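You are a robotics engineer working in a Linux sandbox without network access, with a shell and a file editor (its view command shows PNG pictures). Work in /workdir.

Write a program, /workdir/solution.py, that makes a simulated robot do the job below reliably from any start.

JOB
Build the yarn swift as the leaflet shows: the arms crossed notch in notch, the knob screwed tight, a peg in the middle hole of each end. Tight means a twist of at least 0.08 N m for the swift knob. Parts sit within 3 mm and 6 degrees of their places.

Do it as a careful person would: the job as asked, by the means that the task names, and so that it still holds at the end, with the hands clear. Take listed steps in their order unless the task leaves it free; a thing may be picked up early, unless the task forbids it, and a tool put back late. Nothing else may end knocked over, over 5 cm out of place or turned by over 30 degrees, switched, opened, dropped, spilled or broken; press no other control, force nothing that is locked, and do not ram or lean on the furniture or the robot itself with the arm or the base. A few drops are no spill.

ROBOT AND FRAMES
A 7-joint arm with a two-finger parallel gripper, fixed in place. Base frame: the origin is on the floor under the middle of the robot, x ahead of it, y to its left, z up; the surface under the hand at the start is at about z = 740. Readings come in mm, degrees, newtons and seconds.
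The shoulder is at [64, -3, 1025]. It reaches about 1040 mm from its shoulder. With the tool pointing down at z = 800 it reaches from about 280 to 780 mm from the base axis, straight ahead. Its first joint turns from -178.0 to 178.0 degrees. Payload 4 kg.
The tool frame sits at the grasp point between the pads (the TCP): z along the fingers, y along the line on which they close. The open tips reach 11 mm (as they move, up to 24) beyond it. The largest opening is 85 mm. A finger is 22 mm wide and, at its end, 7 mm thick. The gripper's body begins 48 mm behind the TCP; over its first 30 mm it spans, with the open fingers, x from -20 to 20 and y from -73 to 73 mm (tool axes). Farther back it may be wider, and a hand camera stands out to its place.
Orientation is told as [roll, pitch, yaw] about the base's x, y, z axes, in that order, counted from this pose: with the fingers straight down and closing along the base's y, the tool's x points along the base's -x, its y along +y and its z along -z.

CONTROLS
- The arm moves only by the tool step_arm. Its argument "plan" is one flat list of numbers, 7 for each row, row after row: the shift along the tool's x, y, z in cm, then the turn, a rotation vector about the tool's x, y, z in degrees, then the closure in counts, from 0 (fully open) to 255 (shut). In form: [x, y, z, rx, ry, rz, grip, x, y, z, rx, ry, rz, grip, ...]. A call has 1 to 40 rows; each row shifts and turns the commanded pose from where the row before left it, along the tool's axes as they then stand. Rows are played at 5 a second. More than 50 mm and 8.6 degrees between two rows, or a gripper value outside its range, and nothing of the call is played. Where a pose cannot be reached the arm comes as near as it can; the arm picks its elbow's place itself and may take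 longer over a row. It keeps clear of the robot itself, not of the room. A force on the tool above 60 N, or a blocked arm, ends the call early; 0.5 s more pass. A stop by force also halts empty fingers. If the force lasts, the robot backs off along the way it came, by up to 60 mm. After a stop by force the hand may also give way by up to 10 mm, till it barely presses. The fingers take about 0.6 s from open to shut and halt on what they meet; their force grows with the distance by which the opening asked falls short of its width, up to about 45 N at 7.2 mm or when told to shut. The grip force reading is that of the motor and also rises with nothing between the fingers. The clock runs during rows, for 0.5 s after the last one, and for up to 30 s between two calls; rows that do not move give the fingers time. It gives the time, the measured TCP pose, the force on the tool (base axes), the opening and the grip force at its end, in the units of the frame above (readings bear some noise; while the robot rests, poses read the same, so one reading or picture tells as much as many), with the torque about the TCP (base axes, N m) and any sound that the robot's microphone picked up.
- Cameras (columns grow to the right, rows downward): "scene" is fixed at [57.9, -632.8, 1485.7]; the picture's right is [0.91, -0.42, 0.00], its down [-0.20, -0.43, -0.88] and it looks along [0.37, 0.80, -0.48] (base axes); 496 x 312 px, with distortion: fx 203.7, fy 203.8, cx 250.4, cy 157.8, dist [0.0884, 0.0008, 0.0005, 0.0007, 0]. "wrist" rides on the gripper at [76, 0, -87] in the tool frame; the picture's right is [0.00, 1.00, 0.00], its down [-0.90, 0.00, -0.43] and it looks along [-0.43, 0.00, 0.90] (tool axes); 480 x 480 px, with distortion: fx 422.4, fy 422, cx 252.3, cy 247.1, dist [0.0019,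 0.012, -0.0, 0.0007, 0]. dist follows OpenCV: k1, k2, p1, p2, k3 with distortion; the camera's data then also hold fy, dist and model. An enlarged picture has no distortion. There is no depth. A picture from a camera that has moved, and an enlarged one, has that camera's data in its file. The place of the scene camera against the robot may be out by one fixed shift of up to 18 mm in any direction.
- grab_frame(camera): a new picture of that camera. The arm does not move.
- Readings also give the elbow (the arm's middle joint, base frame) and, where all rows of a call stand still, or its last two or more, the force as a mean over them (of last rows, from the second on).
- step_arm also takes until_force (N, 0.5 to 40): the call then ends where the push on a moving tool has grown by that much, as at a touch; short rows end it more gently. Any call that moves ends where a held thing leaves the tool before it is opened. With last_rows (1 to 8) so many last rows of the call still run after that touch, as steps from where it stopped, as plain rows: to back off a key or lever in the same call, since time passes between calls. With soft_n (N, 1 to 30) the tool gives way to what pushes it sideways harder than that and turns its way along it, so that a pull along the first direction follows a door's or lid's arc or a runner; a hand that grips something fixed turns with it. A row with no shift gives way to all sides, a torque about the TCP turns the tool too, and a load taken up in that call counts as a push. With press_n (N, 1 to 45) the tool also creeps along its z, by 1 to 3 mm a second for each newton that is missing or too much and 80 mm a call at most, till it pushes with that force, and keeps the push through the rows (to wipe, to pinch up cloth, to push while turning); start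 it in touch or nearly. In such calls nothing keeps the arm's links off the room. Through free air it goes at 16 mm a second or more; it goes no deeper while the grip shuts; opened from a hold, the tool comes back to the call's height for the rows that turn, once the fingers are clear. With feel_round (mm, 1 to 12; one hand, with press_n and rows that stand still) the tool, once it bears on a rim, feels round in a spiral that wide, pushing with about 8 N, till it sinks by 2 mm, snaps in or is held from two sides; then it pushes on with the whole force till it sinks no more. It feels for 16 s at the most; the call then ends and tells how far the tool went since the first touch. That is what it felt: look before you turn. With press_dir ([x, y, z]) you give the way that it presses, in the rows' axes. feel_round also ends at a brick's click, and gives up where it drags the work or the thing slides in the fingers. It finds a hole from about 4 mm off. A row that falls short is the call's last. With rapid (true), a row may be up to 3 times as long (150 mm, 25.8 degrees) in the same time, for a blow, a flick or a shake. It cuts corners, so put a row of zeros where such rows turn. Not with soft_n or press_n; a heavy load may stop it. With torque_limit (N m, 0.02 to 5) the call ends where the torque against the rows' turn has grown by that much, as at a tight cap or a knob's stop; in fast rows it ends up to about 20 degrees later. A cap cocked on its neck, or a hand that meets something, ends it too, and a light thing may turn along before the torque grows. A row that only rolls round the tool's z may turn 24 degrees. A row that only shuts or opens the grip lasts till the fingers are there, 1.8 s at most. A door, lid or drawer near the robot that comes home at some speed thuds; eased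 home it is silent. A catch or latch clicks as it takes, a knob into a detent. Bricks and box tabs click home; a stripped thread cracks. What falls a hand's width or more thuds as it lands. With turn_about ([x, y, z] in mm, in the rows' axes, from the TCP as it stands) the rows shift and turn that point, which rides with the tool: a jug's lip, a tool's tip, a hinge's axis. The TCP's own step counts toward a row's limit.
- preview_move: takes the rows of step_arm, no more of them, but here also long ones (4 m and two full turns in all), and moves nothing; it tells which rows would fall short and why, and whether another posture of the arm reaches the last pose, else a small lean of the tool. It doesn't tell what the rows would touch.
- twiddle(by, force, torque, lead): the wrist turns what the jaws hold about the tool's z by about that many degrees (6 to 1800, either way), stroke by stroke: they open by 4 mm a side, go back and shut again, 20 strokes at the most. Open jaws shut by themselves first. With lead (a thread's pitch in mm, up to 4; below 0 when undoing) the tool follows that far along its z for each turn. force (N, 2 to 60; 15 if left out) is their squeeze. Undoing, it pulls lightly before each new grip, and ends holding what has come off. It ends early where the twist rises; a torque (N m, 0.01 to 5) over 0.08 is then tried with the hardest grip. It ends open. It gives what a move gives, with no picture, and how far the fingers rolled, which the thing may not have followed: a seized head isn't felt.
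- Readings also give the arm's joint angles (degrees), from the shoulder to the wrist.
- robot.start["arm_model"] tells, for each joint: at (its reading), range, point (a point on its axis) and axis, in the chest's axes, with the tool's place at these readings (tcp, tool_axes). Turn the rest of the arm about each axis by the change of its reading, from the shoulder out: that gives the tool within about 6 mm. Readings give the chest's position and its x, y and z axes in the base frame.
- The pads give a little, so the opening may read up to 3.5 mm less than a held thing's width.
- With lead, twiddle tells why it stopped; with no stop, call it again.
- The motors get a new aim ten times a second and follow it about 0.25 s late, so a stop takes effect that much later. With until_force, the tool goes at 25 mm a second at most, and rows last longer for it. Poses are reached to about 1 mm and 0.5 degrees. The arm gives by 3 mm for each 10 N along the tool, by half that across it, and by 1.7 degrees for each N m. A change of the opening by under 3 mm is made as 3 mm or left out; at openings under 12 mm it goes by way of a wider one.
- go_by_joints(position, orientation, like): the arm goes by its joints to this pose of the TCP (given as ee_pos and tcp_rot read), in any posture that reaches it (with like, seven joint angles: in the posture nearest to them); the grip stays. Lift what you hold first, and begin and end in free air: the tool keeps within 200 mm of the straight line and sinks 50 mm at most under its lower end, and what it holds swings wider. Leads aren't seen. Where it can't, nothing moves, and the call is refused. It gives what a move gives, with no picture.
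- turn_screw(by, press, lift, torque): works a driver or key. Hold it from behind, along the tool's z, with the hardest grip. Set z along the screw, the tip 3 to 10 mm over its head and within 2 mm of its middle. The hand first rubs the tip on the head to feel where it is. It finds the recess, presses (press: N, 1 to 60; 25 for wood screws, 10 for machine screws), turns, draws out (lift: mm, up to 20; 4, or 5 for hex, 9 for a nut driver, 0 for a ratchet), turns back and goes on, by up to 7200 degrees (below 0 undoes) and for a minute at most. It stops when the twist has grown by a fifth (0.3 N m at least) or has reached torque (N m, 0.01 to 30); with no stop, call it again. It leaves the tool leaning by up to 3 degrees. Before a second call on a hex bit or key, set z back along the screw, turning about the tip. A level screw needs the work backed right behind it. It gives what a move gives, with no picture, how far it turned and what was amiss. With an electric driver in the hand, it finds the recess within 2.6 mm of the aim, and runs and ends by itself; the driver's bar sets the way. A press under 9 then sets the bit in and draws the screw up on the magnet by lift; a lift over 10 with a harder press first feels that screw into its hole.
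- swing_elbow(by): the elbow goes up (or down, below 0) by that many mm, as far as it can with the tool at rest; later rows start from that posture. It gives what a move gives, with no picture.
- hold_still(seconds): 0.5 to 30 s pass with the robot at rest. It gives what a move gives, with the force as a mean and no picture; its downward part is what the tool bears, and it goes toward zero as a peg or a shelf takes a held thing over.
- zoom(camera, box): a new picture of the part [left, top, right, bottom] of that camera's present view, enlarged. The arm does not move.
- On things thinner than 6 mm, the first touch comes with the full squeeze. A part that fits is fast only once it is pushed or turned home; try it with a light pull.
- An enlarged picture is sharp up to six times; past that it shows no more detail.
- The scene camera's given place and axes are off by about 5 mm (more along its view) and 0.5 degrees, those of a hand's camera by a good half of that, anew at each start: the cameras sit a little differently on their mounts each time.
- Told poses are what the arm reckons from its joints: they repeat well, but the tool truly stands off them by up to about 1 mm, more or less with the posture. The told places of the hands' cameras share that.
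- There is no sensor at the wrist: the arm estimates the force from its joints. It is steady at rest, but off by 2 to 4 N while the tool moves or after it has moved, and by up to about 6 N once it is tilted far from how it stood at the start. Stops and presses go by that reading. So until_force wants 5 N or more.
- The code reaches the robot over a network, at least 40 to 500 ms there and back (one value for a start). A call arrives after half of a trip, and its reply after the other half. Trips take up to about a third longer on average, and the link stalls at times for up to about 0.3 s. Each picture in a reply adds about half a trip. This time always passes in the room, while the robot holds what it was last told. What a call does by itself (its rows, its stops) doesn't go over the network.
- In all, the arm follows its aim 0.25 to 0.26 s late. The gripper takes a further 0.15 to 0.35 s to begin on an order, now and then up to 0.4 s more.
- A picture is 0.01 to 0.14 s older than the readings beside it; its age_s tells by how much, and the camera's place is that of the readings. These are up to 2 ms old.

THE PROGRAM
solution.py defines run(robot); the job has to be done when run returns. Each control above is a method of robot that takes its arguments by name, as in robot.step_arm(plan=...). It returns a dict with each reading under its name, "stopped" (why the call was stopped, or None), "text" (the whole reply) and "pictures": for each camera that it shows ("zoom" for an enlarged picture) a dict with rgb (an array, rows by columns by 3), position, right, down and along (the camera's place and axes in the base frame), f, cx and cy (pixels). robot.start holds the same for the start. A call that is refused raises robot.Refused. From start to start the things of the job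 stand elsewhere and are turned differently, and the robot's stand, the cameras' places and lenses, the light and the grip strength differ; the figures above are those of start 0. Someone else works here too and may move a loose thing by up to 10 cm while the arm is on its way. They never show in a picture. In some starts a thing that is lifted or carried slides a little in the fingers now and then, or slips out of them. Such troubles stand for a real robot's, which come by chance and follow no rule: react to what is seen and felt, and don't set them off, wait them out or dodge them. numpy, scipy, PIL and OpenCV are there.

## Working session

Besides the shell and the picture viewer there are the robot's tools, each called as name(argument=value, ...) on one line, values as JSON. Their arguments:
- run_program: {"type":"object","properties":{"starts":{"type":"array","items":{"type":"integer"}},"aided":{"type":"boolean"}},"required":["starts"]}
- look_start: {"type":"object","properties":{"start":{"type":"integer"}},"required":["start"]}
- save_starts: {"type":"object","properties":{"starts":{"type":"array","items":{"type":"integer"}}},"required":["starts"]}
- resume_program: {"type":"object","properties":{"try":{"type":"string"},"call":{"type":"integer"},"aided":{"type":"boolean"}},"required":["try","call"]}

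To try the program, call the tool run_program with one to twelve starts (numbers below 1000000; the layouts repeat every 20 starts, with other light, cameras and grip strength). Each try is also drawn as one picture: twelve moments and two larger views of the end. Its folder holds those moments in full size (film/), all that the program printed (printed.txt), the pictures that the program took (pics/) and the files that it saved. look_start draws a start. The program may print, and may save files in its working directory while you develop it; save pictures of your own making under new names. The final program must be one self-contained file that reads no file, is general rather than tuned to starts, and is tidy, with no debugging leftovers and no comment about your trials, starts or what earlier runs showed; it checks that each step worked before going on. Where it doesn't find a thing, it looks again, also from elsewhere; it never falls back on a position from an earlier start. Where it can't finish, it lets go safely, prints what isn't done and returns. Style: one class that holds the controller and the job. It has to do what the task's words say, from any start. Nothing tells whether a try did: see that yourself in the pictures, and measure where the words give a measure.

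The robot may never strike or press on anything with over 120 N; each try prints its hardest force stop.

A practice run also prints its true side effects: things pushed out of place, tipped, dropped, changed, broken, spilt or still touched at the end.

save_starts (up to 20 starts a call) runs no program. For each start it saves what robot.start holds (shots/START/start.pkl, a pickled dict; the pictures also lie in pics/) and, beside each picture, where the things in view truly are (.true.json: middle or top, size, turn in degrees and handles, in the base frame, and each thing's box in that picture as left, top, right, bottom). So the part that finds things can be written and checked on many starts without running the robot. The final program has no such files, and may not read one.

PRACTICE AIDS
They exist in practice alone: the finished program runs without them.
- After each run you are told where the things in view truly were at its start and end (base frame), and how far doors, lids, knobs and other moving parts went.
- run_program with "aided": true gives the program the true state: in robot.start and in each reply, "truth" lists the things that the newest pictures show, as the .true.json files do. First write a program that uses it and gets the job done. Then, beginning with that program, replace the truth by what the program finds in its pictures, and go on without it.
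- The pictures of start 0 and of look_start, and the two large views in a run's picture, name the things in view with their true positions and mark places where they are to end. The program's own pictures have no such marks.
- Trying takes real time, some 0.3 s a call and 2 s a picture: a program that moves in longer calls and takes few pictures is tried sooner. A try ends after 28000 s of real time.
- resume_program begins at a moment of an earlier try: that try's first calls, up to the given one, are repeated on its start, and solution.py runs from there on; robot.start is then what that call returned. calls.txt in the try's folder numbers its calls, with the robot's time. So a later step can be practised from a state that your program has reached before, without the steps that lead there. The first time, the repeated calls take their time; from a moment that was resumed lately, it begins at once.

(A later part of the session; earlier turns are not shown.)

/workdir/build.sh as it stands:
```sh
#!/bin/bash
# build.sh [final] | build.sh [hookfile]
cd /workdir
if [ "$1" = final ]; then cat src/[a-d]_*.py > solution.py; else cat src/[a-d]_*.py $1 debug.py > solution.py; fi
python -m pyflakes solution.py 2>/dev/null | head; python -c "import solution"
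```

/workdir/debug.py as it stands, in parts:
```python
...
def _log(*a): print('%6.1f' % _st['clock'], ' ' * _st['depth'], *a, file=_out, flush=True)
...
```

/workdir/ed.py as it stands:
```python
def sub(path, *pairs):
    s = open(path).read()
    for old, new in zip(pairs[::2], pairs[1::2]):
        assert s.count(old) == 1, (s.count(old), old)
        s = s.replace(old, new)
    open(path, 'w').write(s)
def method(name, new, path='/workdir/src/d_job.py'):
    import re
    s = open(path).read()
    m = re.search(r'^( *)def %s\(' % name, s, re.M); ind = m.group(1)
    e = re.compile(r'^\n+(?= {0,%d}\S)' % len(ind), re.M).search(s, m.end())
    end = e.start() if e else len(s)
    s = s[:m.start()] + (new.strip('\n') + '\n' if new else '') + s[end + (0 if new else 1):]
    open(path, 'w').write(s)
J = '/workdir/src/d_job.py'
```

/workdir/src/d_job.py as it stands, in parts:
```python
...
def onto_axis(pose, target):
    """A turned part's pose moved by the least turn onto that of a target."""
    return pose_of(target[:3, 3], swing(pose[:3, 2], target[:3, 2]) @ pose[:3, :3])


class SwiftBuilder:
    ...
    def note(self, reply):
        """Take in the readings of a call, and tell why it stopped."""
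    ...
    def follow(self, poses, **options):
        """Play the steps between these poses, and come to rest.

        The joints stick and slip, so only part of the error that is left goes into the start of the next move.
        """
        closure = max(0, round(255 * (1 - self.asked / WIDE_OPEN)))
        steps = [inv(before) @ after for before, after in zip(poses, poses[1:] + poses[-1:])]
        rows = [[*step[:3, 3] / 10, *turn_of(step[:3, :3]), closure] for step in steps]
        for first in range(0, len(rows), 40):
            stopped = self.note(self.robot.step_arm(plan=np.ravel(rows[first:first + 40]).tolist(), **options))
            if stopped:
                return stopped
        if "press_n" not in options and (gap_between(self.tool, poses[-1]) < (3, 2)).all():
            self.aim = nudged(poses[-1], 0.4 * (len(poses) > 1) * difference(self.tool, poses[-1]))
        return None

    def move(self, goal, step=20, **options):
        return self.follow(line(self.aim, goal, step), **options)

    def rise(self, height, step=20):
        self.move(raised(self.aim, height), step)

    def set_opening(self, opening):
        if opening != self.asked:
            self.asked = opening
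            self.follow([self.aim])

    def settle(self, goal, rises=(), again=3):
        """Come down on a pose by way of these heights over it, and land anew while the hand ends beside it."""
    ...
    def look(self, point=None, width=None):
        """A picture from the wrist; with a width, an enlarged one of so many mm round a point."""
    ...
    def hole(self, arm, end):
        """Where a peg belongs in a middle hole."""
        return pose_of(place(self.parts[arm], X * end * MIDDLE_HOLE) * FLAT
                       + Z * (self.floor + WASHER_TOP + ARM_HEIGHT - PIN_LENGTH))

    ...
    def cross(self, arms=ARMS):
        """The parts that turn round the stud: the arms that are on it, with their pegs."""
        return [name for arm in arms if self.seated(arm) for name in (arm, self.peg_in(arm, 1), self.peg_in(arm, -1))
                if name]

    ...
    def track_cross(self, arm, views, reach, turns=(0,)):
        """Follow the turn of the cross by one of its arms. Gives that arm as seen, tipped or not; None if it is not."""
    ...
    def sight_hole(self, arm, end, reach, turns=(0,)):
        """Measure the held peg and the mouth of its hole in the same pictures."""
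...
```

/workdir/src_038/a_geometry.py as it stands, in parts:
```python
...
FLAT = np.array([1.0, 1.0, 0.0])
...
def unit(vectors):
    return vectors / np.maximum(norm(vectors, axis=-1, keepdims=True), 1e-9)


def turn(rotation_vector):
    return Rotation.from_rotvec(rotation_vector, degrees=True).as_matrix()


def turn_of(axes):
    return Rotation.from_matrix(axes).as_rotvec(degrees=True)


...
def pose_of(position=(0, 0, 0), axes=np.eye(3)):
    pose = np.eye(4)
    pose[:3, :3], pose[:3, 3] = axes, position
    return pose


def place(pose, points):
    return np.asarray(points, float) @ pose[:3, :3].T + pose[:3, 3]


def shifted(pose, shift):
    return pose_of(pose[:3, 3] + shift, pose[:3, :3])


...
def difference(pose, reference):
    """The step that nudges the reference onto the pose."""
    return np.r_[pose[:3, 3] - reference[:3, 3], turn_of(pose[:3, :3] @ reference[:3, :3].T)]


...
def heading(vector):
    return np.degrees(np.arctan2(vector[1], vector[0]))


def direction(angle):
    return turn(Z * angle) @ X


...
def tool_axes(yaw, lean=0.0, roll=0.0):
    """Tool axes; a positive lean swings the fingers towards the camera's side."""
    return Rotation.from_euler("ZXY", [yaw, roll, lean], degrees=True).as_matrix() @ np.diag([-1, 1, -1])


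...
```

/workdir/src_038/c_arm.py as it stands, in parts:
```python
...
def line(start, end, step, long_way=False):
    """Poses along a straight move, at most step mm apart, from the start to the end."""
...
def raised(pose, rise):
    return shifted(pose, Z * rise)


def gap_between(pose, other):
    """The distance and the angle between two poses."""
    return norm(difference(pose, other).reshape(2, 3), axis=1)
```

View /workdir/v/t1.png

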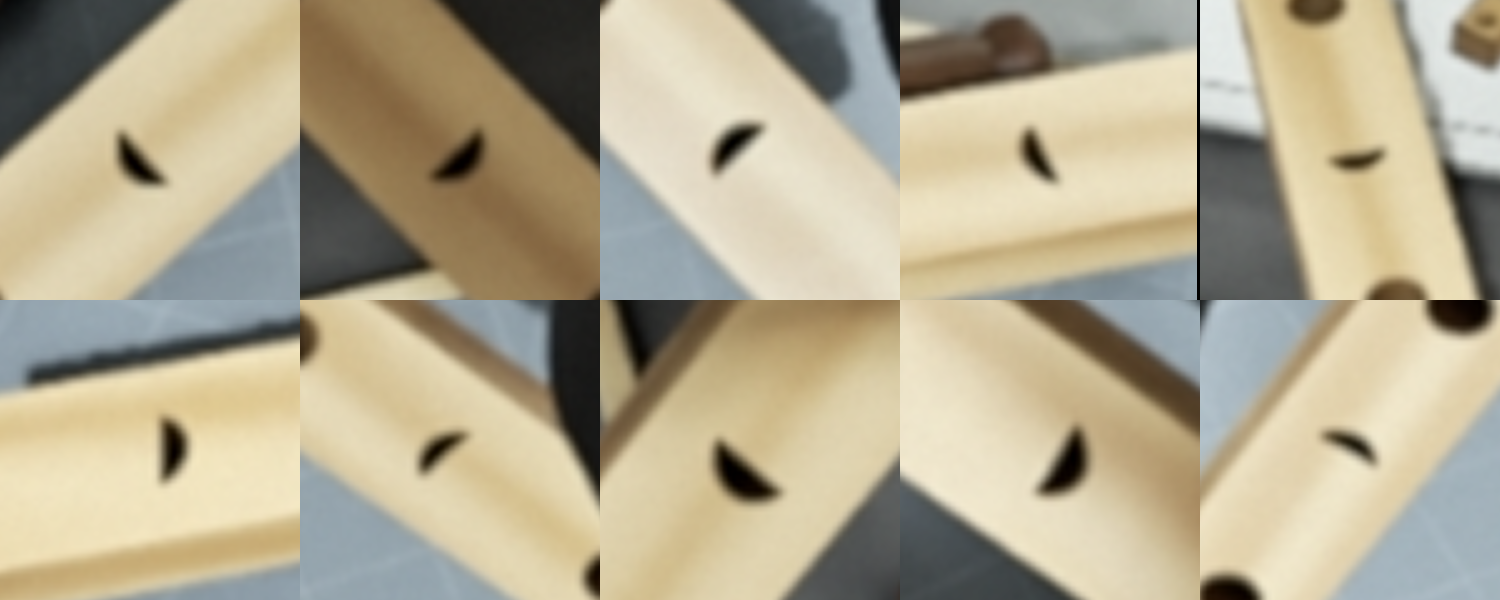

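```bash
cd /workdir && cat > h_x.py <<'E'
LIMIT=5000
def TT(b):
    d=b.robot.grab_frame(camera='wrist'); _st['truth']=d.get('truth') or _st['truth']
    A=[t for t in d['truth'] if t['name']=='swift arm']; P=[t for t in d['truth'] if t['name']=='swift peg']
    return ' '.join('%d/%d'%(t['yaw'],min(t['tilt'],180-t['tilt'])) for t in A)+' | '+' '.join('%d,%d,%d/%d'%(*t['centre'],t['tilt']) for t in P if t['centre'][2]!=802), P
def HOOK(b):
    rng=np.random.default_rng(1); name=b.held; b.held=None; home=b.tool.copy(); grip=inv(b.in_hand); u=direction(135); t=direction(45)
    TT(b); b.set_opening(b.opening+5); b.parts[name]=b.hole('lower arm',1)
    for k in range(50):
        s,P=TT(b); _log('RES open ',k,s)
        if not any(abs(p['centre'][2]-845)<3 and norm(np.array(p['centre'])-(479,423,845))<12 for p in P): break
        b.set_opening(30); b.track_cross('lower arm',[b.look()],4); b.parts[name]=b.hole('lower arm',1)
        g=pose_of(b.parts[name][:3,3]+Z*72,tool_axes(-135,15)); b.settle(g,again=1); b.set_opening(0)
        b.held,b.in_hand=name,inv(b.tool)@b.parts[name]
        b.rise(18,3); _log('RES lifted',TT(b)[0])
        mouth=b.sight_hole('lower arm',1,4,(0,1.5,-1.5))
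        def seating(depth,off): return onto_axis(b.tool@b.in_hand,pose_of(mouth*FLAT+off+Z*(b.floor+58-depth)))@inv(b.in_hand)
        off=u*rng.normal()*.3+t*rng.normal()*.3
        b.move(seating(-2,off),1); b.move(seating(0.5,off),1); m=b.sight_hole('lower arm',1,3); d=b.parts[name][:3,3]-m
        _log('RES drop from r %.2f t %.2f z %.2f'%(d@u,d@t,d[2]))
        b.held=None; b.set_opening(b.opening+3.2)
    return True
E
./build.sh "state.py h_x.py"
```

```text
(no output)
```

resume_program(try="039_start11", call=265, aided=true)

```text
start 11: the program ran to its end; ended at 577 s after 19 calls; force stops 0; side effects: none; picture: runs/044_start11/film.png
truly, at the start (base frame, mm): swift arm middle [466.0, 197.0, 758.0], turned -45.0 degrees; swift arm middle [506.0, 238.0, 758.0], turned -45.0 degrees; swift peg middle [367.0, 445.0, 802.0], turned -45.0 degrees; swift peg middle [324.0, 487.0, 802.0], turned -45.0 degrees; swift peg middle [416.0, 494.0, 802.0], turned -45.0 degrees; swift peg middle [374.0, 537.0, 802.0], turned -45.0 degrees; swift knob middle [726.0, 93.0, 762.0], turned 144.0 degrees; yarn swift project board middle [561.0, 293.0, 752.0], turned -45.0 degrees; swift foot middle [586.0, 318.0, 785.0], turned -45.0 degrees
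truly, at the end (base frame, mm): swift arm middle [586.0, 318.0, 798.0], turned -39.0 degrees; swift arm middle [586.0, 318.0, 799.0], turned 52.0 degrees; swift peg middle [702.0, 226.0, 845.0], turned -51.0 degrees; swift peg middle [324.0, 487.0, 802.0], turned -45.0 degrees; swift peg middle [688.0, 447.0, 844.0], turned -38.0 degrees; swift peg middle [469.0, 412.0, 846.0], turned -89.0 degrees; swift knob middle [586.0, 318.0, 822.0], turned -133.0 degrees; yarn swift project board middle [561.0, 293.0, 752.0], turned -45.0 degrees; swift foot middle [586.0, 318.0, 785.0], turned -45.0 degrees; yarn swift leaflet middle [772.0, 542.0, 873.0], turned -41.0 degrees
```

```bash
cd /workdir && grep "RES\|thud\|Error" $(ls -d runs/*_start11 | tail -1)/log.txt | cut -c1-130 | head -150
```

```text
 565.1  RES open  0 -44/0 45/0 | 693,213,845/0 693,424,845/0 479,423,845/0
 571.9  RES lifted -44/0 45/0 | 693,213,845/0 693,424,845/0 479,423,863/0
 575.1  RES drop from r 0.41 t 0.48 z -0.03
 576.7  RES open  1 -39/2 51/2 | 698,223,846/6 682,437,848/3 468,411,847/2
```

```bash
cd /workdir && cat > h_x.py <<'E'
LIMIT=5000
def TT(b):
    d=b.robot.grab_frame(camera='wrist'); _st['truth']=d.get('truth') or _st['truth']
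    A=[t for t in d['truth'] if t['name']=='swift arm']; P=[t for t in d['truth'] if t['name']=='swift peg' and t['centre'][2]!=802]
    return ' '.join('%d/%d'%(t['yaw'],min(t['tilt'],180-t['tilt'])) for t in A)+'|'+' '.join('%d/%d/%d'%(t['centre'][2]-845,t['tilt'],t['yaw']) for t in P), P
def HOOK(b):
    rng=np.random.default_rng(2); name=b.held; b.held=None; arm='lower arm'
    TT(b); b.set_opening(b.opening+5); b.parts[name]=b.hole(arm,1)
    for k in range(70):
        b.set_opening(38)
        if b.track_cross(arm,[b.look()],4) is None:
            b.rise(70); b.robot.hold_still(seconds=3)
            if b.track_cross(arm,[b.look()],8,range(-30,31,4)) is None: break
        b.parts[name]=b.hole(arm,1); s,P=TT(b)
        if not any(norm(np.array(p['centre'])-place(b.parts[name],52*Z))<5 for p in P): break
        u=unit((b.parts[name]-b.parts['foot'])[:3,3]*FLAT); t=np.cross(Z,u)
        g=pose_of(b.parts[name][:3,3]+Z*72,tool_axes(heading(u)+90,15))
        if gap_between(b.tool,g)[0]>20: b.move(raised(g,70))
        b.settle(g,again=1); b.set_opening(0)
        b.held,b.in_hand=name,inv(b.tool)@b.parts[name]; s1=TT(b)[0]
        r,tt,z=rng.uniform(-.4,.4),rng.uniform(-1,1),rng.uniform(0,4)
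        b.move(shifted(g,u*r+t*tt+Z*z),1); m=b.sight_hole(arm,1,3); d=b.parts[name][:3,3]-m; s2=TT(b)[0]
        b.held=None; b.set_opening(b.opening+5)
        _log('RES r %4.1f t %4.1f z %3.1f m %4.1f'%(d@u,d@t,d[2]+14,m[2]-b.floor-58),' ',s1,'>',s2,'>',TT(b)[0])
    return True
E
./build.sh "state.py h_x.py"
```

```text
(no output)
```

resume_program(try="039_start11", call=265, aided=true)

```text
start 11: the program ran to its end; ended at 990 s after 710 calls; force stops 0; side effects: none; picture: runs/045_start11/film.png
truly, at the start (base frame, mm): swift arm middle [466.0, 197.0, 758.0], turned -45.0 degrees; swift arm middle [506.0, 238.0, 758.0], turned -45.0 degrees; swift peg middle [367.0, 445.0, 802.0], turned -45.0 degrees; swift peg middle [324.0, 487.0, 802.0], turned -45.0 degrees; swift peg middle [416.0, 494.0, 802.0], turned -45.0 degrees; swift peg middle [374.0, 537.0, 802.0], turned -45.0 degrees; swift knob middle [726.0, 93.0, 762.0], turned 144.0 degrees; yarn swift project board middle [561.0, 293.0, 752.0], turned -45.0 degrees; swift foot middle [586.0, 318.0, 785.0], turned -45.0 degrees
truly, at the end (base frame, mm): swift arm middle [587.0, 318.0, 798.0], turned -45.0 degrees; swift arm middle [586.0, 318.0, 798.0], turned 46.0 degrees; swift peg middle [324.0, 487.0, 802.0], turned -45.0 degrees; swift peg middle [480.0, 424.0, 846.0], turned 18.0 degrees; yarn swift project board middle [561.0, 293.0, 752.0], turned -45.0 degrees; swift foot middle [586.0, 318.0, 785.0], turned -45.0 degrees; yarn swift leaflet middle [772.0, 542.0, 873.0], turned -41.0 degrees
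```

```bash
cd /workdir && grep "RES\|thud\|Error" $(ls -d runs/*_start11 | tail -1)/log.txt | cut -c13-190 | head -80
```

```text
r -0.1 t -1.5 z 3.5 m  0.3   -44/0 45/0|0/0/-77 0/0/-77 0/0/-59 > -45/0 45/0|0/0/-77 0/0/-77 4/0/-59 > -45/0 45/0|0/0/-77 0/0/-77 0/0/-58
r  0.7 t -1.1 z 2.1 m  0.0   -45/0 45/0|0/0/-77 0/0/-77 0/0/-58 > -45/0 45/0|0/0/-77 0/0/-77 2/0/-58 > -45/0 45/0|0/0/-77 0/0/-77 0/0/-58
r -0.2 t -2.2 z 1.0 m  0.1   -45/0 45/0|0/0/-77 0/0/-77 0/0/-58 > -45/0 45/0|0/0/-78 0/0/-77 1/0/-58 > -45/0 45/0|0/0/-78 0/0/-77 0/0/-58
r  0.7 t -0.8 z 0.8 m  0.0   -45/0 45/0|0/0/-78 0/0/-77 0/0/-58 > -45/0 45/0|0/0/-78 0/0/-77 1/0/-58 > -45/0 45/0|0/0/-78 0/0/-77 0/0/-58
r  0.2 t -0.3 z 1.6 m  0.1   -45/0 45/0|0/0/-77 0/0/-77 0/0/-58 > -45/0 45/0|0/0/-77 0/0/-77 2/0/-58 > -45/0 45/0|0/0/-77 0/0/-77 0/0/-58
r  0.2 t -0.1 z 2.1 m  0.2   -45/0 45/0|0/0/-77 0/0/-77 0/0/-58 > -45/0 45/0|0/0/-77 0/0/-77 2/0/-58 > -45/0 45/0|0/0/-77 0/0/-77 0/0/-58
r  0.4 t -0.4 z 1.0 m -0.1   -45/0 45/0|0/0/-77 0/0/-77 0/0/-58 > -45/0 45/0|0/0/-77 0/0/-77 1/0/-58 > -45/0 45/0|0/0/-77 0/0/-77 0/0/-58
r  0.4 t -0.7 z 2.2 m  0.1   -45/0 45/0|0/0/-77 0/0/-77 0/0/-58 > -45/0 45/0|0/0/-77 0/0/-77 2/0/-58 > -45/0 45/0|0/0/-77 0/0/-77 0/0/-58
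r  0.5 t -0.4 z 1.8 m -0.1   -45/0 45/0|0/0/-77 0/0/-77 0/0/-58 > -45/0 45/0|0/0/-77 0/0/-77 2/0/-58 > -45/0 45/0|0/0/-77 0/0/-77 0/0/-58
r  0.5 t -0.1 z 0.9 m  0.2   -45/0 45/0|0/0/-77 0/0/-77 0/0/-58 > -44/0 45/0|0/0/-77 0/0/-77 1/0/-58 > -44/0 45/0|0/0/-77 0/0/-77 0/0/-58
r  0.5 t -1.2 z 2.4 m -0.1   -45/0 45/0|0/0/-77 0/0/-77 0/0/-58 > -44/0 45/0|0/0/-77 0/0/-77 2/0/-58 > -44/0 45/0|0/0/-77 0/0/-77 0/0/-57
r  0.7 t -1.7 z 2.6 m  0.0   -44/0 45/0|0/0/-77 0/0/-77 1/1/-58 > -44/0 45/0|0/0/-77 0/0/-77 3/1/-58 > -44/0 45/0|0/0/-77 0/0/-77 0/0/-57
r  0.6 t -0.3 z 3.3 m  0.3   -44/0 45/0|0/0/-77 0/0/-77 0/0/-57 > -44/0 45/0|0/0/-77 0/0/-77 3/0/-57 > -44/0 45/0|0/0/-77 0/0/-77 0/0/-57
r  0.4 t -0.4 z 2.3 m  0.0   -44/0 45/0|0/0/-77 0/0/-77 0/0/-57 > -44/0 45/0|0/0/-77 0/0/-77 2/0/-57 > -44/0 45/0|0/0/-77 0/0/-77 0/0/-57
r  0.6 t -1.5 z 3.0 m  0.2   -44/0 45/0|0/0/-77 0/0/-77 0/0/-57 > -44/0 45/0|0/0/-77 0/0/-77 3/0/-57 > -44/0 45/0|0/0/-77 0/0/-77 0/0/-58
r  0.1 t -0.7 z 1.3 m  0.0   -44/0 45/0|0/0/-77 0/0/-77 0/0/-58 > -44/0 45/0|0/0/-77 0/0/-77 1/0/-58 > -44/0 45/0|0/0/-77 0/0/-77 0/0/-58
r  0.8 t -1.7 z 2.9 m  0.1   -44/0 45/0|0/0/-77 0/0/-77 0/1/-57 > -44/0 45/0|0/0/-77 0/0/-77 3/1/-57 > -44/0 45/0|0/0/-77 0/0/-77 0/0/-57
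r -0.1 t  0.2 z 3.2 m  0.3   -44/0 45/0|0/0/-77 0/0/-77 0/0/-57 > -44/0 45/0|0/0/-77 0/0/-77 3/0/-57 > -44/0 45/0|0/0/-77 0/0/-77 0/0/-57
r  0.2 t  0.0 z 1.6 m  0.0   -44/0 45/0|0/0/-77 0/0/-77 0/0/-57 > -44/0 45/0|0/0/-77 0/0/-77 2/0/-57 > -44/0 45/0|0/0/-77 0/0/-77 0/0/-57
r  0.8 t -0.2 z 0.3 m  0.1   -44/0 45/0|1/0/-77 -1/0/-77 0/1/-57 > -44/0 45/0|0/0/-77 0/0/-77 0/0/-57 > -44/0 45/0|0/0/-77 0/0/-77 0/0/-57
r  1.2 t -5.8 z 3.3 m  0.3   -44/0 45/0|0/0/-77 0/0/-77 0/0/-57 > -44/0 45/0|0/0/-77 0/0/-77 3/0/-57 > -44/0 45/0|0/0/-77 0/0/-77 0/0/-57
r  1.3 t -5.8 z 3.1 m  0.4   -44/0 45/0|0/0/-77 0/0/-77 0/0/-57 > -45/0 45/0|0/0/-77 0/0/-77 3/0/-57 > -45/0 45/0|0/0/-77 0/0/-77 0/0/-57
r -0.1 t -0.3 z 1.5 m  0.3   -45/0 45/0|0/0/-77 0/0/-77 0/0/-57 > -44/0 45/0|0/0/-77 0/0/-77 2/0/-57 > -44/0 45/0|0/0/-77 0/0/-77 0/0/-57
r  2.2 t -6.0 z 4.0 m -0.1   -44/0 45/0|0/0/-77 0/0/-77 0/0/-57 > -45/0 45/0|0/0/-77 0/0/-77 4/0/-57 > -44/0 45/0|0/0/-77 0/0/-77 0/0/-57
r  1.6 t -5.6 z 1.7 m  0.0   -44/0 45/0|0/0/-77 0/0/-77 0/0/-57 > -44/0 45/0|0/0/-77 0/0/-77 2/0/-57 > -44/0 45/0|0/0/-77 0/0/-77 0/0/-57
r -0.0 t  0.1 z 0.9 m  0.2   -44/0 45/0|0/0/-77 0/0/-77 0/0/-57 > -44/0 45/0|0/0/-77 0/0/-76 1/0/-57 > -44/0 45/0|0/0/-77 0/0/-76 0/0/-57
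r  0.5 t -1.6 z 0.0 m  0.1   -44/0 45/0|0/0/-77 0/0/-76 0/0/-57 > -44/0 45/0|0/0/-77 0/0/-76 0/0/-57 > -44/0 45/0|0/0/-77 0/0/-76 0/0/-57
r  0.2 t -0.5 z 3.6 m  0.2   -44/0 45/0|0/0/-77 0/0/-76 0/0/-57 > -44/0 45/0|0/0/-76 0/0/-76 3/0/-57 > -44/0 45/0|0/0/-76 0/0/-76 0/0/-57
r -0.2 t -0.7 z 0.0 m  0.1   -44/0 45/0|0/0/-76 0/0/-76 0/0/-57 > -44/0 45/0|0/0/-76 0/0/-76 0/0/-57 > -44/0 45/0|0/0/-76 0/0/-76 0/0/-57
r  0.4 t -1.6 z -0.2 m  0.1   -44/0 45/0|0/0/-76 0/0/-76 0/0/-57 > -44/0 45/0|0/0/-77 0/0/-76 0/0/-57 > -44/0 45/0|0/0/-77 0/0/-76 0/0/-57
r  0.6 t -0.6 z 1.1 m  0.1   -44/0 45/0|0/0/-77 0/0/-76 0/0/-57 > -44/0 45/0|0/0/-77 0/0/-76 1/0/-57 > -44/0 45/0|0/0/-77 0/0/-76 0/0/-57
r -0.2 t -0.3 z 0.8 m  0.2   -44/0 45/0|0/0/-77 0/0/-76 0/0/-57 > -44/0 45/0|0/0/-77 0/0/-76 1/0/-57 > -44/0 45/0|0/0/-77 0/0/-76 0/0/-57
r  0.9 t -2.3 z 0.9 m -0.1   -44/0 45/0|0/0/-77 0/0/-76 0/0/-57 > -44/0 45/0|0/0/-77 0/0/-77 1/0/-57 > -44/0 45/0|0/0/-77 0/0/-77 0/0/-57
r -0.3 t -0.5 z 0.8 m  0.1   -44/0 45/0|0/0/-77 0/0/-77 0/0/-57 > -44/0 45/0|0/0/-77 0/0/-77 1/0/-57 > -44/0 45/0|0/0/-77 0/0/-77 0/0/-57
r  0.3 t -0.7 z 3.2 m -0.1   -44/0 45/0|0/0/-77 0/0/-77 0/0/-57 > -44/0 45/0|0/0/-77 0/0/-77 3/0/-57 > -44/0 45/0|0/0/-77 0/0/-77 0/0/-57
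r  0.6 t -1.4 z 0.7 m  0.3   -44/0 45/0|0/0/-77 0/0/-77 0/0/-57 > -45/0 45/0|0/0/-77 0/0/-77 1/0/-57 > -45/0 45/0|0/0/-77 0/0/-77 0/0/-57
r -0.0 t  0.6 z -0.1 m  0.0   -45/0 45/0|0/0/-77 0/0/-77 0/0/-57 > -44/0 45/0|0/0/-77 0/0/-77 0/0/-57 > -44/0 45/0|0/0/-77 0/0/-77 0/0/-57
r -0.2 t -0.6 z 2.7 m  0.0   -44/0 45/0|0/0/-77 0/0/-77 0/0/-57 > -45/0 45/0|0/0/-77 0/0/-77 3/0/-57 > -45/0 45/0|0/0/-77 0/0/-77 0/0/-57
r  1.0 t -0.7 z 3.2 m  0.2   -45/0 45/0|0/0/-77 0/0/-77 0/0/-57 > -44/0 45/0|0/0/-77 0/0/-76 3/0/-57 > -44/0 45/0|0/0/-77 0/0/-76 0/0/-58
r -0.2 t  0.6 z 2.6 m  0.3   -44/0 45/0|0/0/-77 0/0/-76 0/0/-58 > -44/0 46/0|0/0/-76 0/0/-76 2/0/-58 > -44/0 46/0|0/0/-76 0/0/-76 0/0/-57
r  0.1 t -2.0 z 2.4 m  0.2   -44/0 46/0|0/0/-76 0/0/-76 1/0/-57 > -44/0 46/0|0/0/-77 0/0/-76 2/0/-57 > -44/0 46/0|0/0/-77 0/0/-76 0/0/-57
r  0.3 t -0.3 z 3.0 m  0.1   -44/0 46/0|0/0/-77 0/0/-76 0/0/-57 > -44/0 46/0|0/0/-77 0/0/-76 3/0/-57 > -44/0 46/0|0/0/-77 0/0/-76 0/0/-57
r  0.4 t -0.1 z 3.2 m  0.2   -44/0 46/0|0/0/-77 0/0/-76 0/0/-57 > -44/0 46/0|0/0/-77 0/0/-76 3/0/-57 > -44/0 46/0|0/0/-77 0/0/-76 0/0/-57
r  0.4 t -0.0 z 3.3 m  0.1   -44/0 46/0|0/0/-77 0/0/-76 0/0/-57 > -44/0 46/0|0/0/-77 0/0/-76 3/0/-57 > -44/0 46/0|0/0/-77 0/0/-76 0/0/-57
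r  0.7 t -1.2 z 3.3 m  0.2   -44/0 46/0|0/0/-77 0/0/-76 0/0/-57 > -44/0 46/0|0/0/-77 0/0/-76 3/0/-57 > -44/0 46/0|0/0/-77 0/0/-76 0/0/-57
r  0.3 t -0.1 z 0.9 m  0.0   -44/0 46/0|0/0/-77 0/0/-76 0/0/-57 > -44/0 46/0|0/0/-77 0/0/-76 1/0/-57 > -44/0 46/0|0/0/-77 0/0/-76 0/0/-58
r  0.0 t -0.1 z -0.1 m  0.1   -44/0 46/0|0/0/-77 0/0/-76 0/0/-57 > -44/0 46/0|0/0/-77 0/0/-76 0/0/-57 > -44/0 46/0|0/0/-77 0/0/-76 0/0/-57
r -0.0 t  0.5 z 2.4 m  0.2   -44/0 46/0|0/0/-77 0/0/-76 0/0/-57 > -44/0 46/0|0/0/-76 0/0/-76 3/0/-57 > -44/0 46/0|0/0/-76 0/0/-76 0/0/-57
r  0.0 t -1.7 z 2.1 m  0.2   -44/0 46/0|0/0/-76 0/0/-76 0/0/-57 > -44/0 46/0|0/0/-77 0/0/-76 2/0/-57 > -44/0 46/0|0/0/-77 0/0/-76 0/0/-57
r  2.2 t -6.0 z 3.3 m  0.1   -44/0 46/0|0/0/-77 0/0/-76 0/0/-57 > -44/0 46/0|0/0/-77 0/0/-76 3/0/-57 > -44/0 46/0|0/0/-77 0/0/-76 0/0/-57
r  0.8 t -2.1 z 2.1 m  0.0   -44/0 46/0|0/0/-77 0/0/-76 0/0/-57 > -44/0 45/0|0/0/-77 0/0/-76 2/0/-57 > -44/0 45/0|0/0/-77 0/0/-76 0/0/-57
r -0.6 t  3.5 z -0.0 m -0.1   -44/0 45/0|0/0/-77 0/0/-76 0/0/-57 > -44/0 46/0|0/0/-77 0/0/-76 0/0/-57 > -44/0 46/0|0/0/-77 0/0/-76 0/0/-57
r  0.2 t  0.1 z 2.4 m -0.3   -44/0 46/0|0/0/-77 0/0/-76 0/0/-57 > -44/0 46/0|0/0/-77 0/0/-76 2/0/-57 > -44/0 46/0|0/0/-77 0/0/-76 0/0/-57
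r  0.3 t -0.3 z 0.9 m  0.2   -44/0 46/0|0/0/-77 0/0/-76 0/0/-57 > -44/0 46/0|0/0/-77 0/0/-76 1/0/-57 > -44/0 46/0|0/0/-77 0/0/-76 0/0/-57
r  0.4 t  0.4 z 1.7 m  0.2   -44/0 46/0|0/0/-77 0/0/-76 0/0/-57 > -44/0 46/0|0/0/-76 0/0/-76 2/1/-57 > -44/0 46/0|0/0/-76 0/0/-76 0/0/-57
  thud [477.8, 423.2, 869.9] [2.2, 1.6, 1.0] 
r  0.9 t -1.2 z 1.2 m  1.4   -44/0 46/0|1/0/-76 0/0/-76 0/1/-57 > -44/1 46/1|-1/1/-76 -1/1/-76 3/0/-57 > -44/0 46/1|-75/87/26 -78/80/-128 0/2/-80
```

```bash
cd /workdir && cat > h_x.py <<'E'
LIMIT=5000
def TT(b):
    d=b.robot.grab_frame(camera='wrist'); _st['truth']=d.get('truth') or _st['truth']
    A=[t for t in d['truth'] if t['name']=='swift arm']; P=[t for t in d['truth'] if t['name']=='swift peg' and t['centre'][2]!=802]
    return ' '.join('%d/%d'%(t['yaw'],min(t['tilt'],180-t['tilt'])) for t in A)+'|'+' '.join('%d/%d/%d'%(t['centre'][2]-845,t['tilt'],t['yaw']) for t in P), P
def HOOK(b):
    name=b.held; b.held=None; arm='lower arm'
    TT(b); b.set_opening(b.opening+5); b.set_opening(30); b.parts[name]=b.hole(arm,1)
    def R(*a): _log('RES',*a,'w',b.opening,'z %.1f'%(b.tool[2,3]-g[2,3]),TT(b)[0])
    g=pose_of(b.parts[name][:3,3]+Z*70,tool_axes(-135,15))
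    b.settle(raised(g,25)); b.set_opening(0); R('head grip'); b.set_opening(b.opening+5); b.set_opening(30)
    b.settle(g); b.set_opening(0); R('shaft grip')
    for w in (17,0,17.4,0,16.7,0,17.7,30,17):
        b.set_opening(w); R('asked',w)
    for k in range(7): b.rise(3,1); R('up')
    b.look(); b.look(b.tool[:3,3],100)
    for k in range(7): b.rise(-3,1); R('down')
    return True
E
./build.sh "state.py h_x.py"
```

```text
(no output)
```

resume_program(try="039_start11", call=265, aided=true)

```text
start 11: the program ran to its end; ended at 617 s after 66 calls; force stops 0; side effects: none; picture: runs/046_start11/film.png
truly, at the start (base frame, mm): swift arm middle [466.0, 197.0, 758.0], turned -45.0 degrees; swift arm middle [506.0, 238.0, 758.0], turned -45.0 degrees; swift peg middle [367.0, 445.0, 802.0], turned -45.0 degrees; swift peg middle [324.0, 487.0, 802.0], turned -45.0 degrees; swift peg middle [416.0, 494.0, 802.0], turned -45.0 degrees; swift peg middle [374.0, 537.0, 802.0], turned -45.0 degrees; swift knob middle [726.0, 93.0, 762.0], turned 144.0 degrees; yarn swift project board middle [561.0, 293.0, 752.0], turned -45.0 degrees; swift foot middle [586.0, 318.0, 785.0], turned -45.0 degrees
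truly, at the end (base frame, mm): swift arm middle [586.0, 318.0, 798.0], turned -44.0 degrees; swift arm middle [586.0, 318.0, 798.0], turned 45.0 degrees; swift peg middle [693.0, 213.0, 845.0], turned -77.0 degrees; swift peg middle [324.0, 487.0, 802.0], turned -45.0 degrees; swift peg middle [693.0, 424.0, 845.0], turned -77.0 degrees; swift peg middle [479.0, 423.0, 845.0], turned -59.0 degrees; yarn swift project board middle [561.0, 293.0, 752.0], turned -45.0 degrees; swift foot middle [586.0, 318.0, 785.0], turned -45.0 degrees; yarn swift leaflet middle [772.0, 542.0, 873.0], turned -41.0 degrees
```

```bash
cd /workdir && grep "RES\|thud\|Error" $(ls -d runs/*_start11 | tail -1)/log.txt | cut -c13-190 | head -80
```

```text
head grip w 15.9 z 25.0 -44/0 45/0|0/0/-77 0/0/-77 0/0/-59
shaft grip w 16.3 z 0.2 -44/0 45/0|0/0/-77 0/0/-77 0/0/-59
asked 17 w 17.0 z -0.1 -44/0 45/0|0/0/-77 0/0/-77 0/0/-59
asked 0 w 16.3 z -0.0 -44/0 45/0|0/0/-77 0/0/-77 0/0/-59
asked 17.4 w 18.1 z -0.1 -44/0 45/0|0/0/-77 0/0/-77 0/0/-59
asked 0 w 16.3 z -0.0 -44/0 45/0|0/0/-77 0/0/-77 0/0/-59
asked 16.7 w 17.0 z -0.1 -44/0 45/0|0/0/-77 0/0/-77 0/0/-59
asked 0 w 16.3 z -0.0 -44/0 45/0|0/0/-77 0/0/-77 0/0/-59
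asked 17.7 w 18.1 z -0.1 -44/0 45/0|0/0/-77 0/0/-77 0/0/-59
asked 30 w 30.0 z -0.1 -44/0 45/0|0/0/-77 0/0/-77 0/0/-59
asked 17 w 17.0 z -0.1 -44/0 45/0|0/0/-77 0/0/-77 0/0/-59
up w 17.0 z 3.5 -44/0 45/0|0/0/-77 0/0/-77 0/0/-59
up w 17.0 z 6.5 -44/0 45/0|0/0/-77 0/0/-77 0/0/-59
up w 17.0 z 8.6 -44/0 45/0|0/0/-77 0/0/-77 0/0/-59
up w 17.0 z 11.8 -44/0 45/0|0/0/-77 0/0/-77 0/0/-59
up w 17.0 z 15.1 -44/0 45/0|0/0/-77 0/0/-77 0/0/-59
up w 17.0 z 17.9 -44/0 45/0|0/0/-77 0/0/-77 0/0/-59
up w 17.0 z 20.1 -44/0 45/0|0/0/-77 0/0/-77 0/0/-59
down w 17.0 z 17.2 -44/0 45/0|0/0/-77 0/0/-77 0/0/-59
down w 17.0 z 14.4 -44/0 45/0|0/0/-77 0/0/-77 0/0/-59
down w 17.0 z 11.4 -44/0 45/0|0/0/-77 0/0/-77 0/0/-59
down w 17.0 z 8.7 -44/0 45/0|0/0/-77 0/0/-77 0/0/-59
down w 17.0 z 5.6 -44/0 45/0|0/0/-77 0/0/-77 0/0/-59
down w 17.0 z 2.6 -44/0 45/0|0/0/-77 0/0/-77 0/0/-59
down w 17.0 z 0.7 -44/0 45/0|0/0/-77 0/0/-77 0/0/-59
```

```bash
cd /workdir && cat h_servo.py; ls *.py; grep -l "servo\|SERVO" runs/*/log.txt runs/*/printed.txt 2>/dev/null | head
```

```text
def HOOK(b):
    def run():
        b.unwind()
        aim = [b.hub()]
        def go(g, step=20, **k): b.follow(line(aim[0], g, step), **k); aim[0] = g
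        for g in (pose_of((600, 280, 900), tool_axes(-135)), pose_of((500, 400, 920), tool_axes(-150, 25))):
            go(raised(g, 30)); go(g, 8)
            for tag, d, step in (('up3', [0, 0, 3, 0, 0, 0], 20), ('mix', [2, -2, 3, .7, .7, 1], 20), ('up10 slow', [0, 0, 10, 0, 0, 0], 1.5), ('mix2', [-4, 4, 6, 0, 0, 0], 3)):
                E = []
                for k in range(5): go(nudged(g, np.array(d, float))); go(g, step); E.append(difference(b.tool, g))
                _log(tag, 'mean', np.mean(E, axis=0), 'sd', np.std(E, axis=0))
            E = []
            for k in range(10): gg = raised(g, -2 * k - 2); go(gg); E.append(difference(b.tool, gg))
            _log('stairs mean', np.mean(E, axis=0), 'sd', np.std(E, axis=0))
            E = []; rng = np.random.default_rng(0)
            for k in range(10): gg = nudged(g, rng.normal(size=6) * [8, 8, 8, 2, 2, 2]); go(gg); E.append(difference(b.tool, gg))
            _log('random mean', np.mean(E, axis=0), 'sd', np.std(E, axis=0))
    b.run = run
an_peg.py
an_peg2.py
an_peg3.py
an_settle.py
base.py
debug.py
dev.py
ea.py
ed.py
exp_carry.py
exp_drop.py
exp_rel.py
exp_rock.py
g1.py
g2.py
h_none.py
h_servo.py
h_x.py
mkstate.py
mo.py
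model.py
mont.py
prof.py
solution.py
state.py
t.py
t2.py
t3.py
t4.py
t5.py
t6.py
t7.py
t_cal.py
t_det.py
t_z.py
t_z2.py
t_z3.py
t_z4.py
vis0.py
```

```bash
cd /workdir && cat > h_x.py <<'E'
LIMIT=5000
def HOOK(b):
    b.held=None; b.look(); b.set_opening(b.opening+5); b.set_opening(38); b.rise(90)
    aim=[b.tool]
    def go(g,step=20,**k): b.follow(line(aim[0],g,step),**k); aim[0]=g
    for g in (pose_of((480,424,990),tool_axes(-135,15)),pose_of((693,213,990),tool_axes(-135,15)),pose_of((480,212,990),tool_axes(135,15))):
        go(raised(g,20)); u=unit(g[:3,3]*FLAT-b.links.shoulder*FLAT); M=np.c_[np.cross(Z,u),u,Z]
        for tag,dz,step in (('stairs2',2,1),('still',0,1),('stairs.7',.7,1),('slow2',2,.25),('fast3',3,20)):
            go(raised(g,10)); go(g,5); E=[]
            for k in range(12):
                gg=raised(g,-dz*k); go(gg,step); E.append(difference(b.tool,gg)[:3]@M)
            E=np.array(E)
            _log('RES %-8s'%tag,'J1',' '.join('%4.1f'%e for e in E[:,0]),'| rad',' '.join('%4.1f'%e for e in E[:,1]),'| z sd %.2f'%E[:,2].std())
    return True
E
./build.sh "state.py h_x.py"
```

```text
(no output)
```

resume_program(try="039_start11", call=265, aided=true)

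```text
start 11: the program ran to its end; ended at 852 s after 218 calls; force stops 0; side effects: none; picture: runs/047_start11/film.png
truly, at the start (base frame, mm): swift arm middle [466.0, 197.0, 758.0], turned -45.0 degrees; swift arm middle [506.0, 238.0, 758.0], turned -45.0 degrees; swift peg middle [367.0, 445.0, 802.0], turned -45.0 degrees; swift peg middle [324.0, 487.0, 802.0], turned -45.0 degrees; swift peg middle [416.0, 494.0, 802.0], turned -45.0 degrees; swift peg middle [374.0, 537.0, 802.0], turned -45.0 degrees; swift knob middle [726.0, 93.0, 762.0], turned 144.0 degrees; yarn swift project board middle [561.0, 293.0, 752.0], turned -45.0 degrees; swift foot middle [586.0, 318.0, 785.0], turned -45.0 degrees
truly, at the end (base frame, mm): swift arm middle [586.0, 318.0, 798.0], turned -44.0 degrees; swift arm middle [586.0, 318.0, 798.0], turned 45.0 degrees; swift peg middle [693.0, 213.0, 845.0], turned -77.0 degrees; swift peg middle [324.0, 487.0, 802.0], turned -45.0 degrees; swift peg middle [693.0, 424.0, 845.0], turned -77.0 degrees; swift peg middle [479.0, 423.0, 845.0], turned -59.0 degrees; swift knob middle [586.0, 318.0, 822.0], turned -133.0 degrees; yarn swift project board middle [561.0, 293.0, 752.0], turned -45.0 degrees; swift foot middle [586.0, 318.0, 785.0], turned -45.0 degrees
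```

```bash
cd /workdir && grep "RES\|thud\|Error" $(ls -d runs/*_start11 | tail -1)/log.txt | cut -c13-190 | head -80
```

```text
stairs2  J1 -0.1 -0.3  0.1  0.1 -0.1  0.0  0.3  0.3  0.2  0.1  0.2  0.1 | rad -0.1  0.1 -0.1 -0.6 -0.6 -0.7 -0.3 -0.7 -1.1 -1.1 -0.9 -1.4 | z sd 0.45
still    J1  0.4  0.4  0.3  0.3  0.4  0.4  0.3  0.3  0.4  0.4  0.4  0.3 | rad -1.5 -1.5 -1.6 -1.6 -1.5 -1.5 -1.6 -1.6 -1.5 -1.5 -1.5 -1.6 | z sd 0.00
stairs.7 J1  0.1  0.2  0.2  0.2  0.2  0.3  0.4  0.2  0.4  0.4  0.3  0.3 | rad -1.9 -1.9 -1.9 -1.9 -1.9 -2.0 -1.9 -1.9 -1.9 -1.8 -1.8 -1.8 | z sd 0.33
slow2    J1  0.4  0.5  0.1  0.2 -0.1  0.3 -0.1 -0.1  0.1  0.3  0.4 -0.2 | rad -1.8 -2.0 -3.0 -3.1 -3.4 -3.5 -4.0 -4.2 -4.9 -5.7 -5.6 -6.6 | z sd 0.23
fast3    J1  0.1 -0.0  0.2  0.2  0.0  0.0  0.4  0.1  0.2  0.2  0.1 -0.0 | rad -6.7 -6.7 -6.6 -6.6 -6.5 -7.1 -7.0 -6.7 -6.7 -6.7 -6.7 -7.4 | z sd 0.25
stairs2  J1 -3.2 -3.4 -3.5 -3.5 -3.2 -4.1 -3.9 -4.1 -3.8 -3.8 -3.9 -4.1 | rad -8.7 -8.6 -8.4 -8.9 -8.8 -9.1 -9.1 -9.2 -9.1 -8.9 -8.7 -9.8 | z sd 0.47
still    J1 -4.1 -4.1 -4.0 -4.0 -4.1 -4.1 -4.1 -4.0 -4.0 -4.1 -4.1 -4.1 | rad -9.8 -9.8 -9.8 -9.8 -9.8 -9.8 -9.8 -9.8 -9.8 -9.8 -9.8 -9.8 | z sd 0.03
stairs.7 J1 -3.5 -3.6 -3.6 -3.6 -4.6 -4.3 -4.4 -4.4 -4.5 -4.5 -4.6 -4.3 | rad -9.8 -10.0 -10.0 -9.8 -10.5 -10.3 -10.2 -10.5 -10.7 -10.4 -10.4 -10.6 | z sd 0.34
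slow2    J1 -4.4 -4.3 -4.2 -4.9 -5.0 -4.9 -5.1 -5.2 -5.7 -5.8 -5.7 -5.8 | rad -10.7 -10.7 -10.7 -11.5 -11.5 -11.4 -11.9 -12.2 -12.7 -12.9 -13.8 -14.3 | z sd 0.31
fast3    J1 -5.7 -5.9 -6.1 -6.2 -6.1 -6.1 -6.0 -6.1 -5.9 -6.1 -5.9 -6.0 | rad -14.5 -14.3 -14.3 -14.8 -14.8 -14.3 -14.5 -14.5 -14.4 -14.3 -14.4 -14.2 | z sd 0.22
stairs2  J1 -3.2 -3.1 -2.4 -2.6 -2.6 -2.8 -2.7 -2.7 -2.7 -1.9 -2.0 -2.1 | rad -14.9 -14.8 -15.3 -15.1 -15.2 -15.4 -15.3 -15.1 -14.9 -15.6 -15.4 -15.4 | z sd 0.30
still    J1 -1.9 -1.9 -1.9 -1.9 -1.9 -1.9 -1.9 -1.9 -1.9 -1.9 -1.9 -1.9 | rad -15.1 -15.1 -15.1 -15.1 -15.1 -15.1 -15.1 -15.1 -15.1 -15.1 -15.1 -15.1 | z sd 0.00
stairs.7 J1 -2.2 -2.0 -1.8 -2.1 -2.1 -1.9 -1.9 -2.0 -2.1 -1.8 -2.1 -2.0 | rad -15.2 -15.6 -15.3 -15.8 -15.8 -15.6 -15.8 -15.6 -15.6 -15.6 -15.6 -15.5 | z sd 0.34
slow2    J1 -1.7 -1.7 -0.8 -0.3  0.3  0.3  0.2  1.0  1.9  2.0  2.5  2.7 | rad -15.4 -15.7 -16.2 -15.5 -16.1 -16.2 -16.5 -16.9 -16.0 -16.6 -17.2 -17.2 | z sd 0.16
fast3    J1  3.0  2.8  3.3  3.0  3.0  2.8  3.8  3.5  3.4  3.3  3.3  3.7 | rad -16.8 -16.7 -17.2 -16.8 -16.8 -16.7 -17.0 -17.5 -17.6 -17.2 -17.2 -16.9 | z sd 0.34
```

```bash
cd /workdir && python - <<'E'
from ed import *
sub(J,'''        steps = [inv(before) @ after for before, after in zip(poses, poses[1:] + poses[-1:])]
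        rows = [[*step[:3, 3] / 10, *turn_of(step[:3, :3]), closure] for step in steps]
''','''        rows, reached = [], poses[0]
        for pose in poses[1:] + poses[-1:]:
            step = inv(reached) @ pose
            shift, rotation = step[:3, 3].round(1), turn_of(step[:3, :3]).round(1)
            rows.append([*shift / 10, *rotation, closure])
            reached = reached @ pose_of(shift, turn(rotation))
''')
E
cat > h_x.py <<'E'
LIMIT=5000
def HOOK(b):
    b.held=None; b.look(); b.set_opening(b.opening+5); b.set_opening(38); b.rise(90)
    for row in ([0,0,0,0,0,.04],[0,0,0,0,0,.14],[0,0,0,0,0,-.16],[0,0,0,0,.04,0],[.004,0,0,0,0,0],[.014,0,0,0,0,0],[0,0,.004,0,0,0],[0,.014,0,0,0,0]):
        t=b.tool; b.note(b.robot.step_arm(plan=(row+[141])*40)); d=inv(t)@b.tool; _log('RES',row,d[:3,3],turn_of(d[:3,:3]))
    aim=[b.tool]
    def go(g,step=20,**k):
        poses=line(aim[0],g,step); b.follow(poses,**k)
        reached=poses[0]
        for pose in poses[1:] + poses[-1:]:
            s=inv(reached)@pose; reached=reached@pose_of(s[:3,3].round(1),turn(turn_of(s[:3,:3]).round(1)))
        aim[0]=reached
    for g in (pose_of((480,424,990),tool_axes(-135,15)),pose_of((693,213,990),tool_axes(-135,15)),pose_of((480,212,990),tool_axes(135,15))):
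        go(raised(g,20)); u=unit(g[:3,3]*FLAT-b.links.shoulder*FLAT); M=np.c_[np.cross(Z,u),u,Z]
        for tag,dz,step in (('stairs2',2,1),('stairs.7',.7,1),('slow2',2,.25),('fast3',3,20)):
            go(raised(g,10)); go(g,5); E=[]
            for k in range(12):
                gg=raised(g,-dz*k); go(gg,step); E.append(difference(b.tool,gg)[:3]@M)
            E=np.array(E)
            _log('RES %-8s'%tag,'J1',' '.join('%4.1f'%e for e in E[:,0]),'| rad',' '.join('%4.1f'%e for e in E[:,1]),'| z sd %.2f'%E[:,2].std())
    return True
E
./build.sh "state.py h_x.py"
```

```text
(no output)
```

resume_program(try="039_start11", call=265, aided=true)

```text
start 11: the program ran to its end; ended at 871 s after 184 calls; force stops 0; side effects: none; picture: runs/048_start11/film.png
truly, at the start (base frame, mm): swift arm middle [466.0, 197.0, 758.0], turned -45.0 degrees; swift arm middle [506.0, 238.0, 758.0], turned -45.0 degrees; swift peg middle [367.0, 445.0, 802.0], turned -45.0 degrees; swift peg middle [324.0, 487.0, 802.0], turned -45.0 degrees; swift peg middle [416.0, 494.0, 802.0], turned -45.0 degrees; swift peg middle [374.0, 537.0, 802.0], turned -45.0 degrees; swift knob middle [726.0, 93.0, 762.0], turned 144.0 degrees; yarn swift project board middle [561.0, 293.0, 752.0], turned -45.0 degrees; swift foot middle [586.0, 318.0, 785.0], turned -45.0 degrees
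truly, at the end (base frame, mm): swift arm middle [586.0, 318.0, 798.0], turned -44.0 degrees; swift arm middle [586.0, 318.0, 798.0], turned 45.0 degrees; swift peg middle [693.0, 213.0, 845.0], turned -77.0 degrees; swift peg middle [324.0, 487.0, 802.0], turned -45.0 degrees; swift peg middle [693.0, 424.0, 845.0], turned -77.0 degrees; swift peg middle [479.0, 423.0, 845.0], turned -59.0 degrees; swift knob middle [586.0, 318.0, 822.0], turned -133.0 degrees; yarn swift project board middle [561.0, 293.0, 752.0], turned -45.0 degrees; swift foot middle [586.0, 318.0, 785.0], turned -45.0 degrees
```

```bash
cd /workdir && grep "RES\|thud\|Error" $(ls -d runs/*_start11 | tail -1)/log.txt | cut -c13-190 | head -80
```

```text
[0, 0, 0, 0, 0, 0.04] [-0.24 -0.    0.35] [-0.37 -0.    1.45]
[0, 0, 0, 0, 0, 0.14] [ 0.12  0.   -0.48] [0.3  0.28 5.81]
[0, 0, 0, 0, 0, -0.16] [ 0.32 -0.18  0.92] [-0.17 -0.29 -6.29]
[0, 0, 0, 0, 0.04, 0] [-0.32 -0.07 -0.19] [0.07 1.6  0.1 ]
[0.004, 0, 0, 0, 0, 0] [ 0.  0. -0.] [-0. -0. -0.]
[0.014, 0, 0, 0, 0, 0] [ 4.03 -0.55  0.01] [-0. -0. -0.]
[0, 0, 0.004, 0, 0, 0] [ 0.03  0.   -0.1 ] [-0. -0. -0.]
[0, 0.014, 0, 0, 0, 0] [-0.2   4.6  -0.37] [-0. -0. -0.]
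stairs2  J1  0.3  0.2  0.3  0.2  0.2  0.4  0.5 -0.2 -0.2  0.0 -0.0  0.0 | rad  0.0  0.1  0.3  0.2  0.4  0.6  0.8 -0.4 -0.1 -0.3  0.1  0.0 | z sd 0.20
stairs.7 J1  0.3  0.3  0.1  0.1  0.1  0.1  0.1  0.1 -0.0  0.1  0.1  0.1 | rad  0.3  0.3  0.0  0.2  0.1  0.1  0.3  0.2  0.1  0.0  0.4  0.4 | z sd 0.31
slow2    J1  0.1 -0.2  0.1  0.0  0.0  0.1  0.1  0.2  0.2  0.1  0.3  0.4 | rad  0.2 -0.1  0.0 -0.1 -0.3 -0.1 -0.1 -0.1 -0.2 -0.4 -0.3  0.1 | z sd 0.34
fast3    J1  0.2  0.1  0.1 -0.0  0.3  0.2  0.1  0.1  0.4  0.2  0.2  0.3 | rad  0.1  0.1  0.1  0.1  0.0  0.1  0.1  0.3  0.3  0.1  0.2  0.3 | z sd 0.26
stairs2  J1  0.6  0.1  0.5  0.4  0.2  0.3  0.4  0.5  0.7  0.5  0.3  0.6 | rad  0.8  0.9  1.0  0.7  0.8  0.5  0.4  0.6  0.9  0.7  0.8  0.8 | z sd 0.25
stairs.7 J1  0.2  0.5  0.6  0.3  0.6  0.7  0.3  0.3  0.3  0.3  0.3  0.4 | rad  0.8  0.7  0.7  0.5  0.7  0.8  0.6  0.9  0.9  0.9  0.7  0.7 | z sd 0.33
slow2    J1  0.5  0.5  0.5  0.3  0.5  0.7  0.5  0.5  0.8  0.5  0.5  0.5 | rad  0.8  0.7  0.4  0.6  0.5  0.5  0.5  0.6  0.3  0.6  0.5  0.4 | z sd 0.42
fast3    J1  0.4  0.4  0.5  0.3  0.4  0.5  0.5  0.3  0.6  0.4  0.4  0.7 | rad  0.4  0.6  0.8  0.7  0.8  0.8  0.7  0.7  0.8  0.8  0.9  0.8 | z sd 0.29
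stairs2  J1  0.2  0.2  0.4 -0.0  0.3  0.2  0.4  0.2  0.4 -0.6 -0.2 -0.4 | rad  0.5  0.5  0.4  0.4  0.4  0.7  0.3  0.5  0.8  0.1  0.4  0.5 | z sd 0.23
stairs.7 J1 -0.1 -0.0 -0.0 -0.0 -0.2 -0.2 -0.3 -0.3 -0.3 -0.1 -0.2 -0.0 | rad  0.6  0.5  0.5  0.5  0.7  0.7  0.3  0.8  0.8  0.7  0.6  0.7 | z sd 0.37
slow2    J1 -0.2 -0.1 -0.2 -0.1 -0.3 -0.2 -0.2 -0.3 -0.2 -0.2 -0.2 -0.1 | rad  0.4  0.3  0.2  0.4  0.3  0.2  0.1  0.3  0.1 -0.0 -0.1 -0.0 | z sd 0.24
fast3    J1 -0.1 -0.0  0.0 -0.1 -0.0  0.0 -0.0  0.1  0.2  0.2  0.1  0.1 | rad  0.9  0.8  0.8  0.9  1.2  0.1  0.2  0.2  0.5  0.7  0.7  0.5 | z sd 0.29
```

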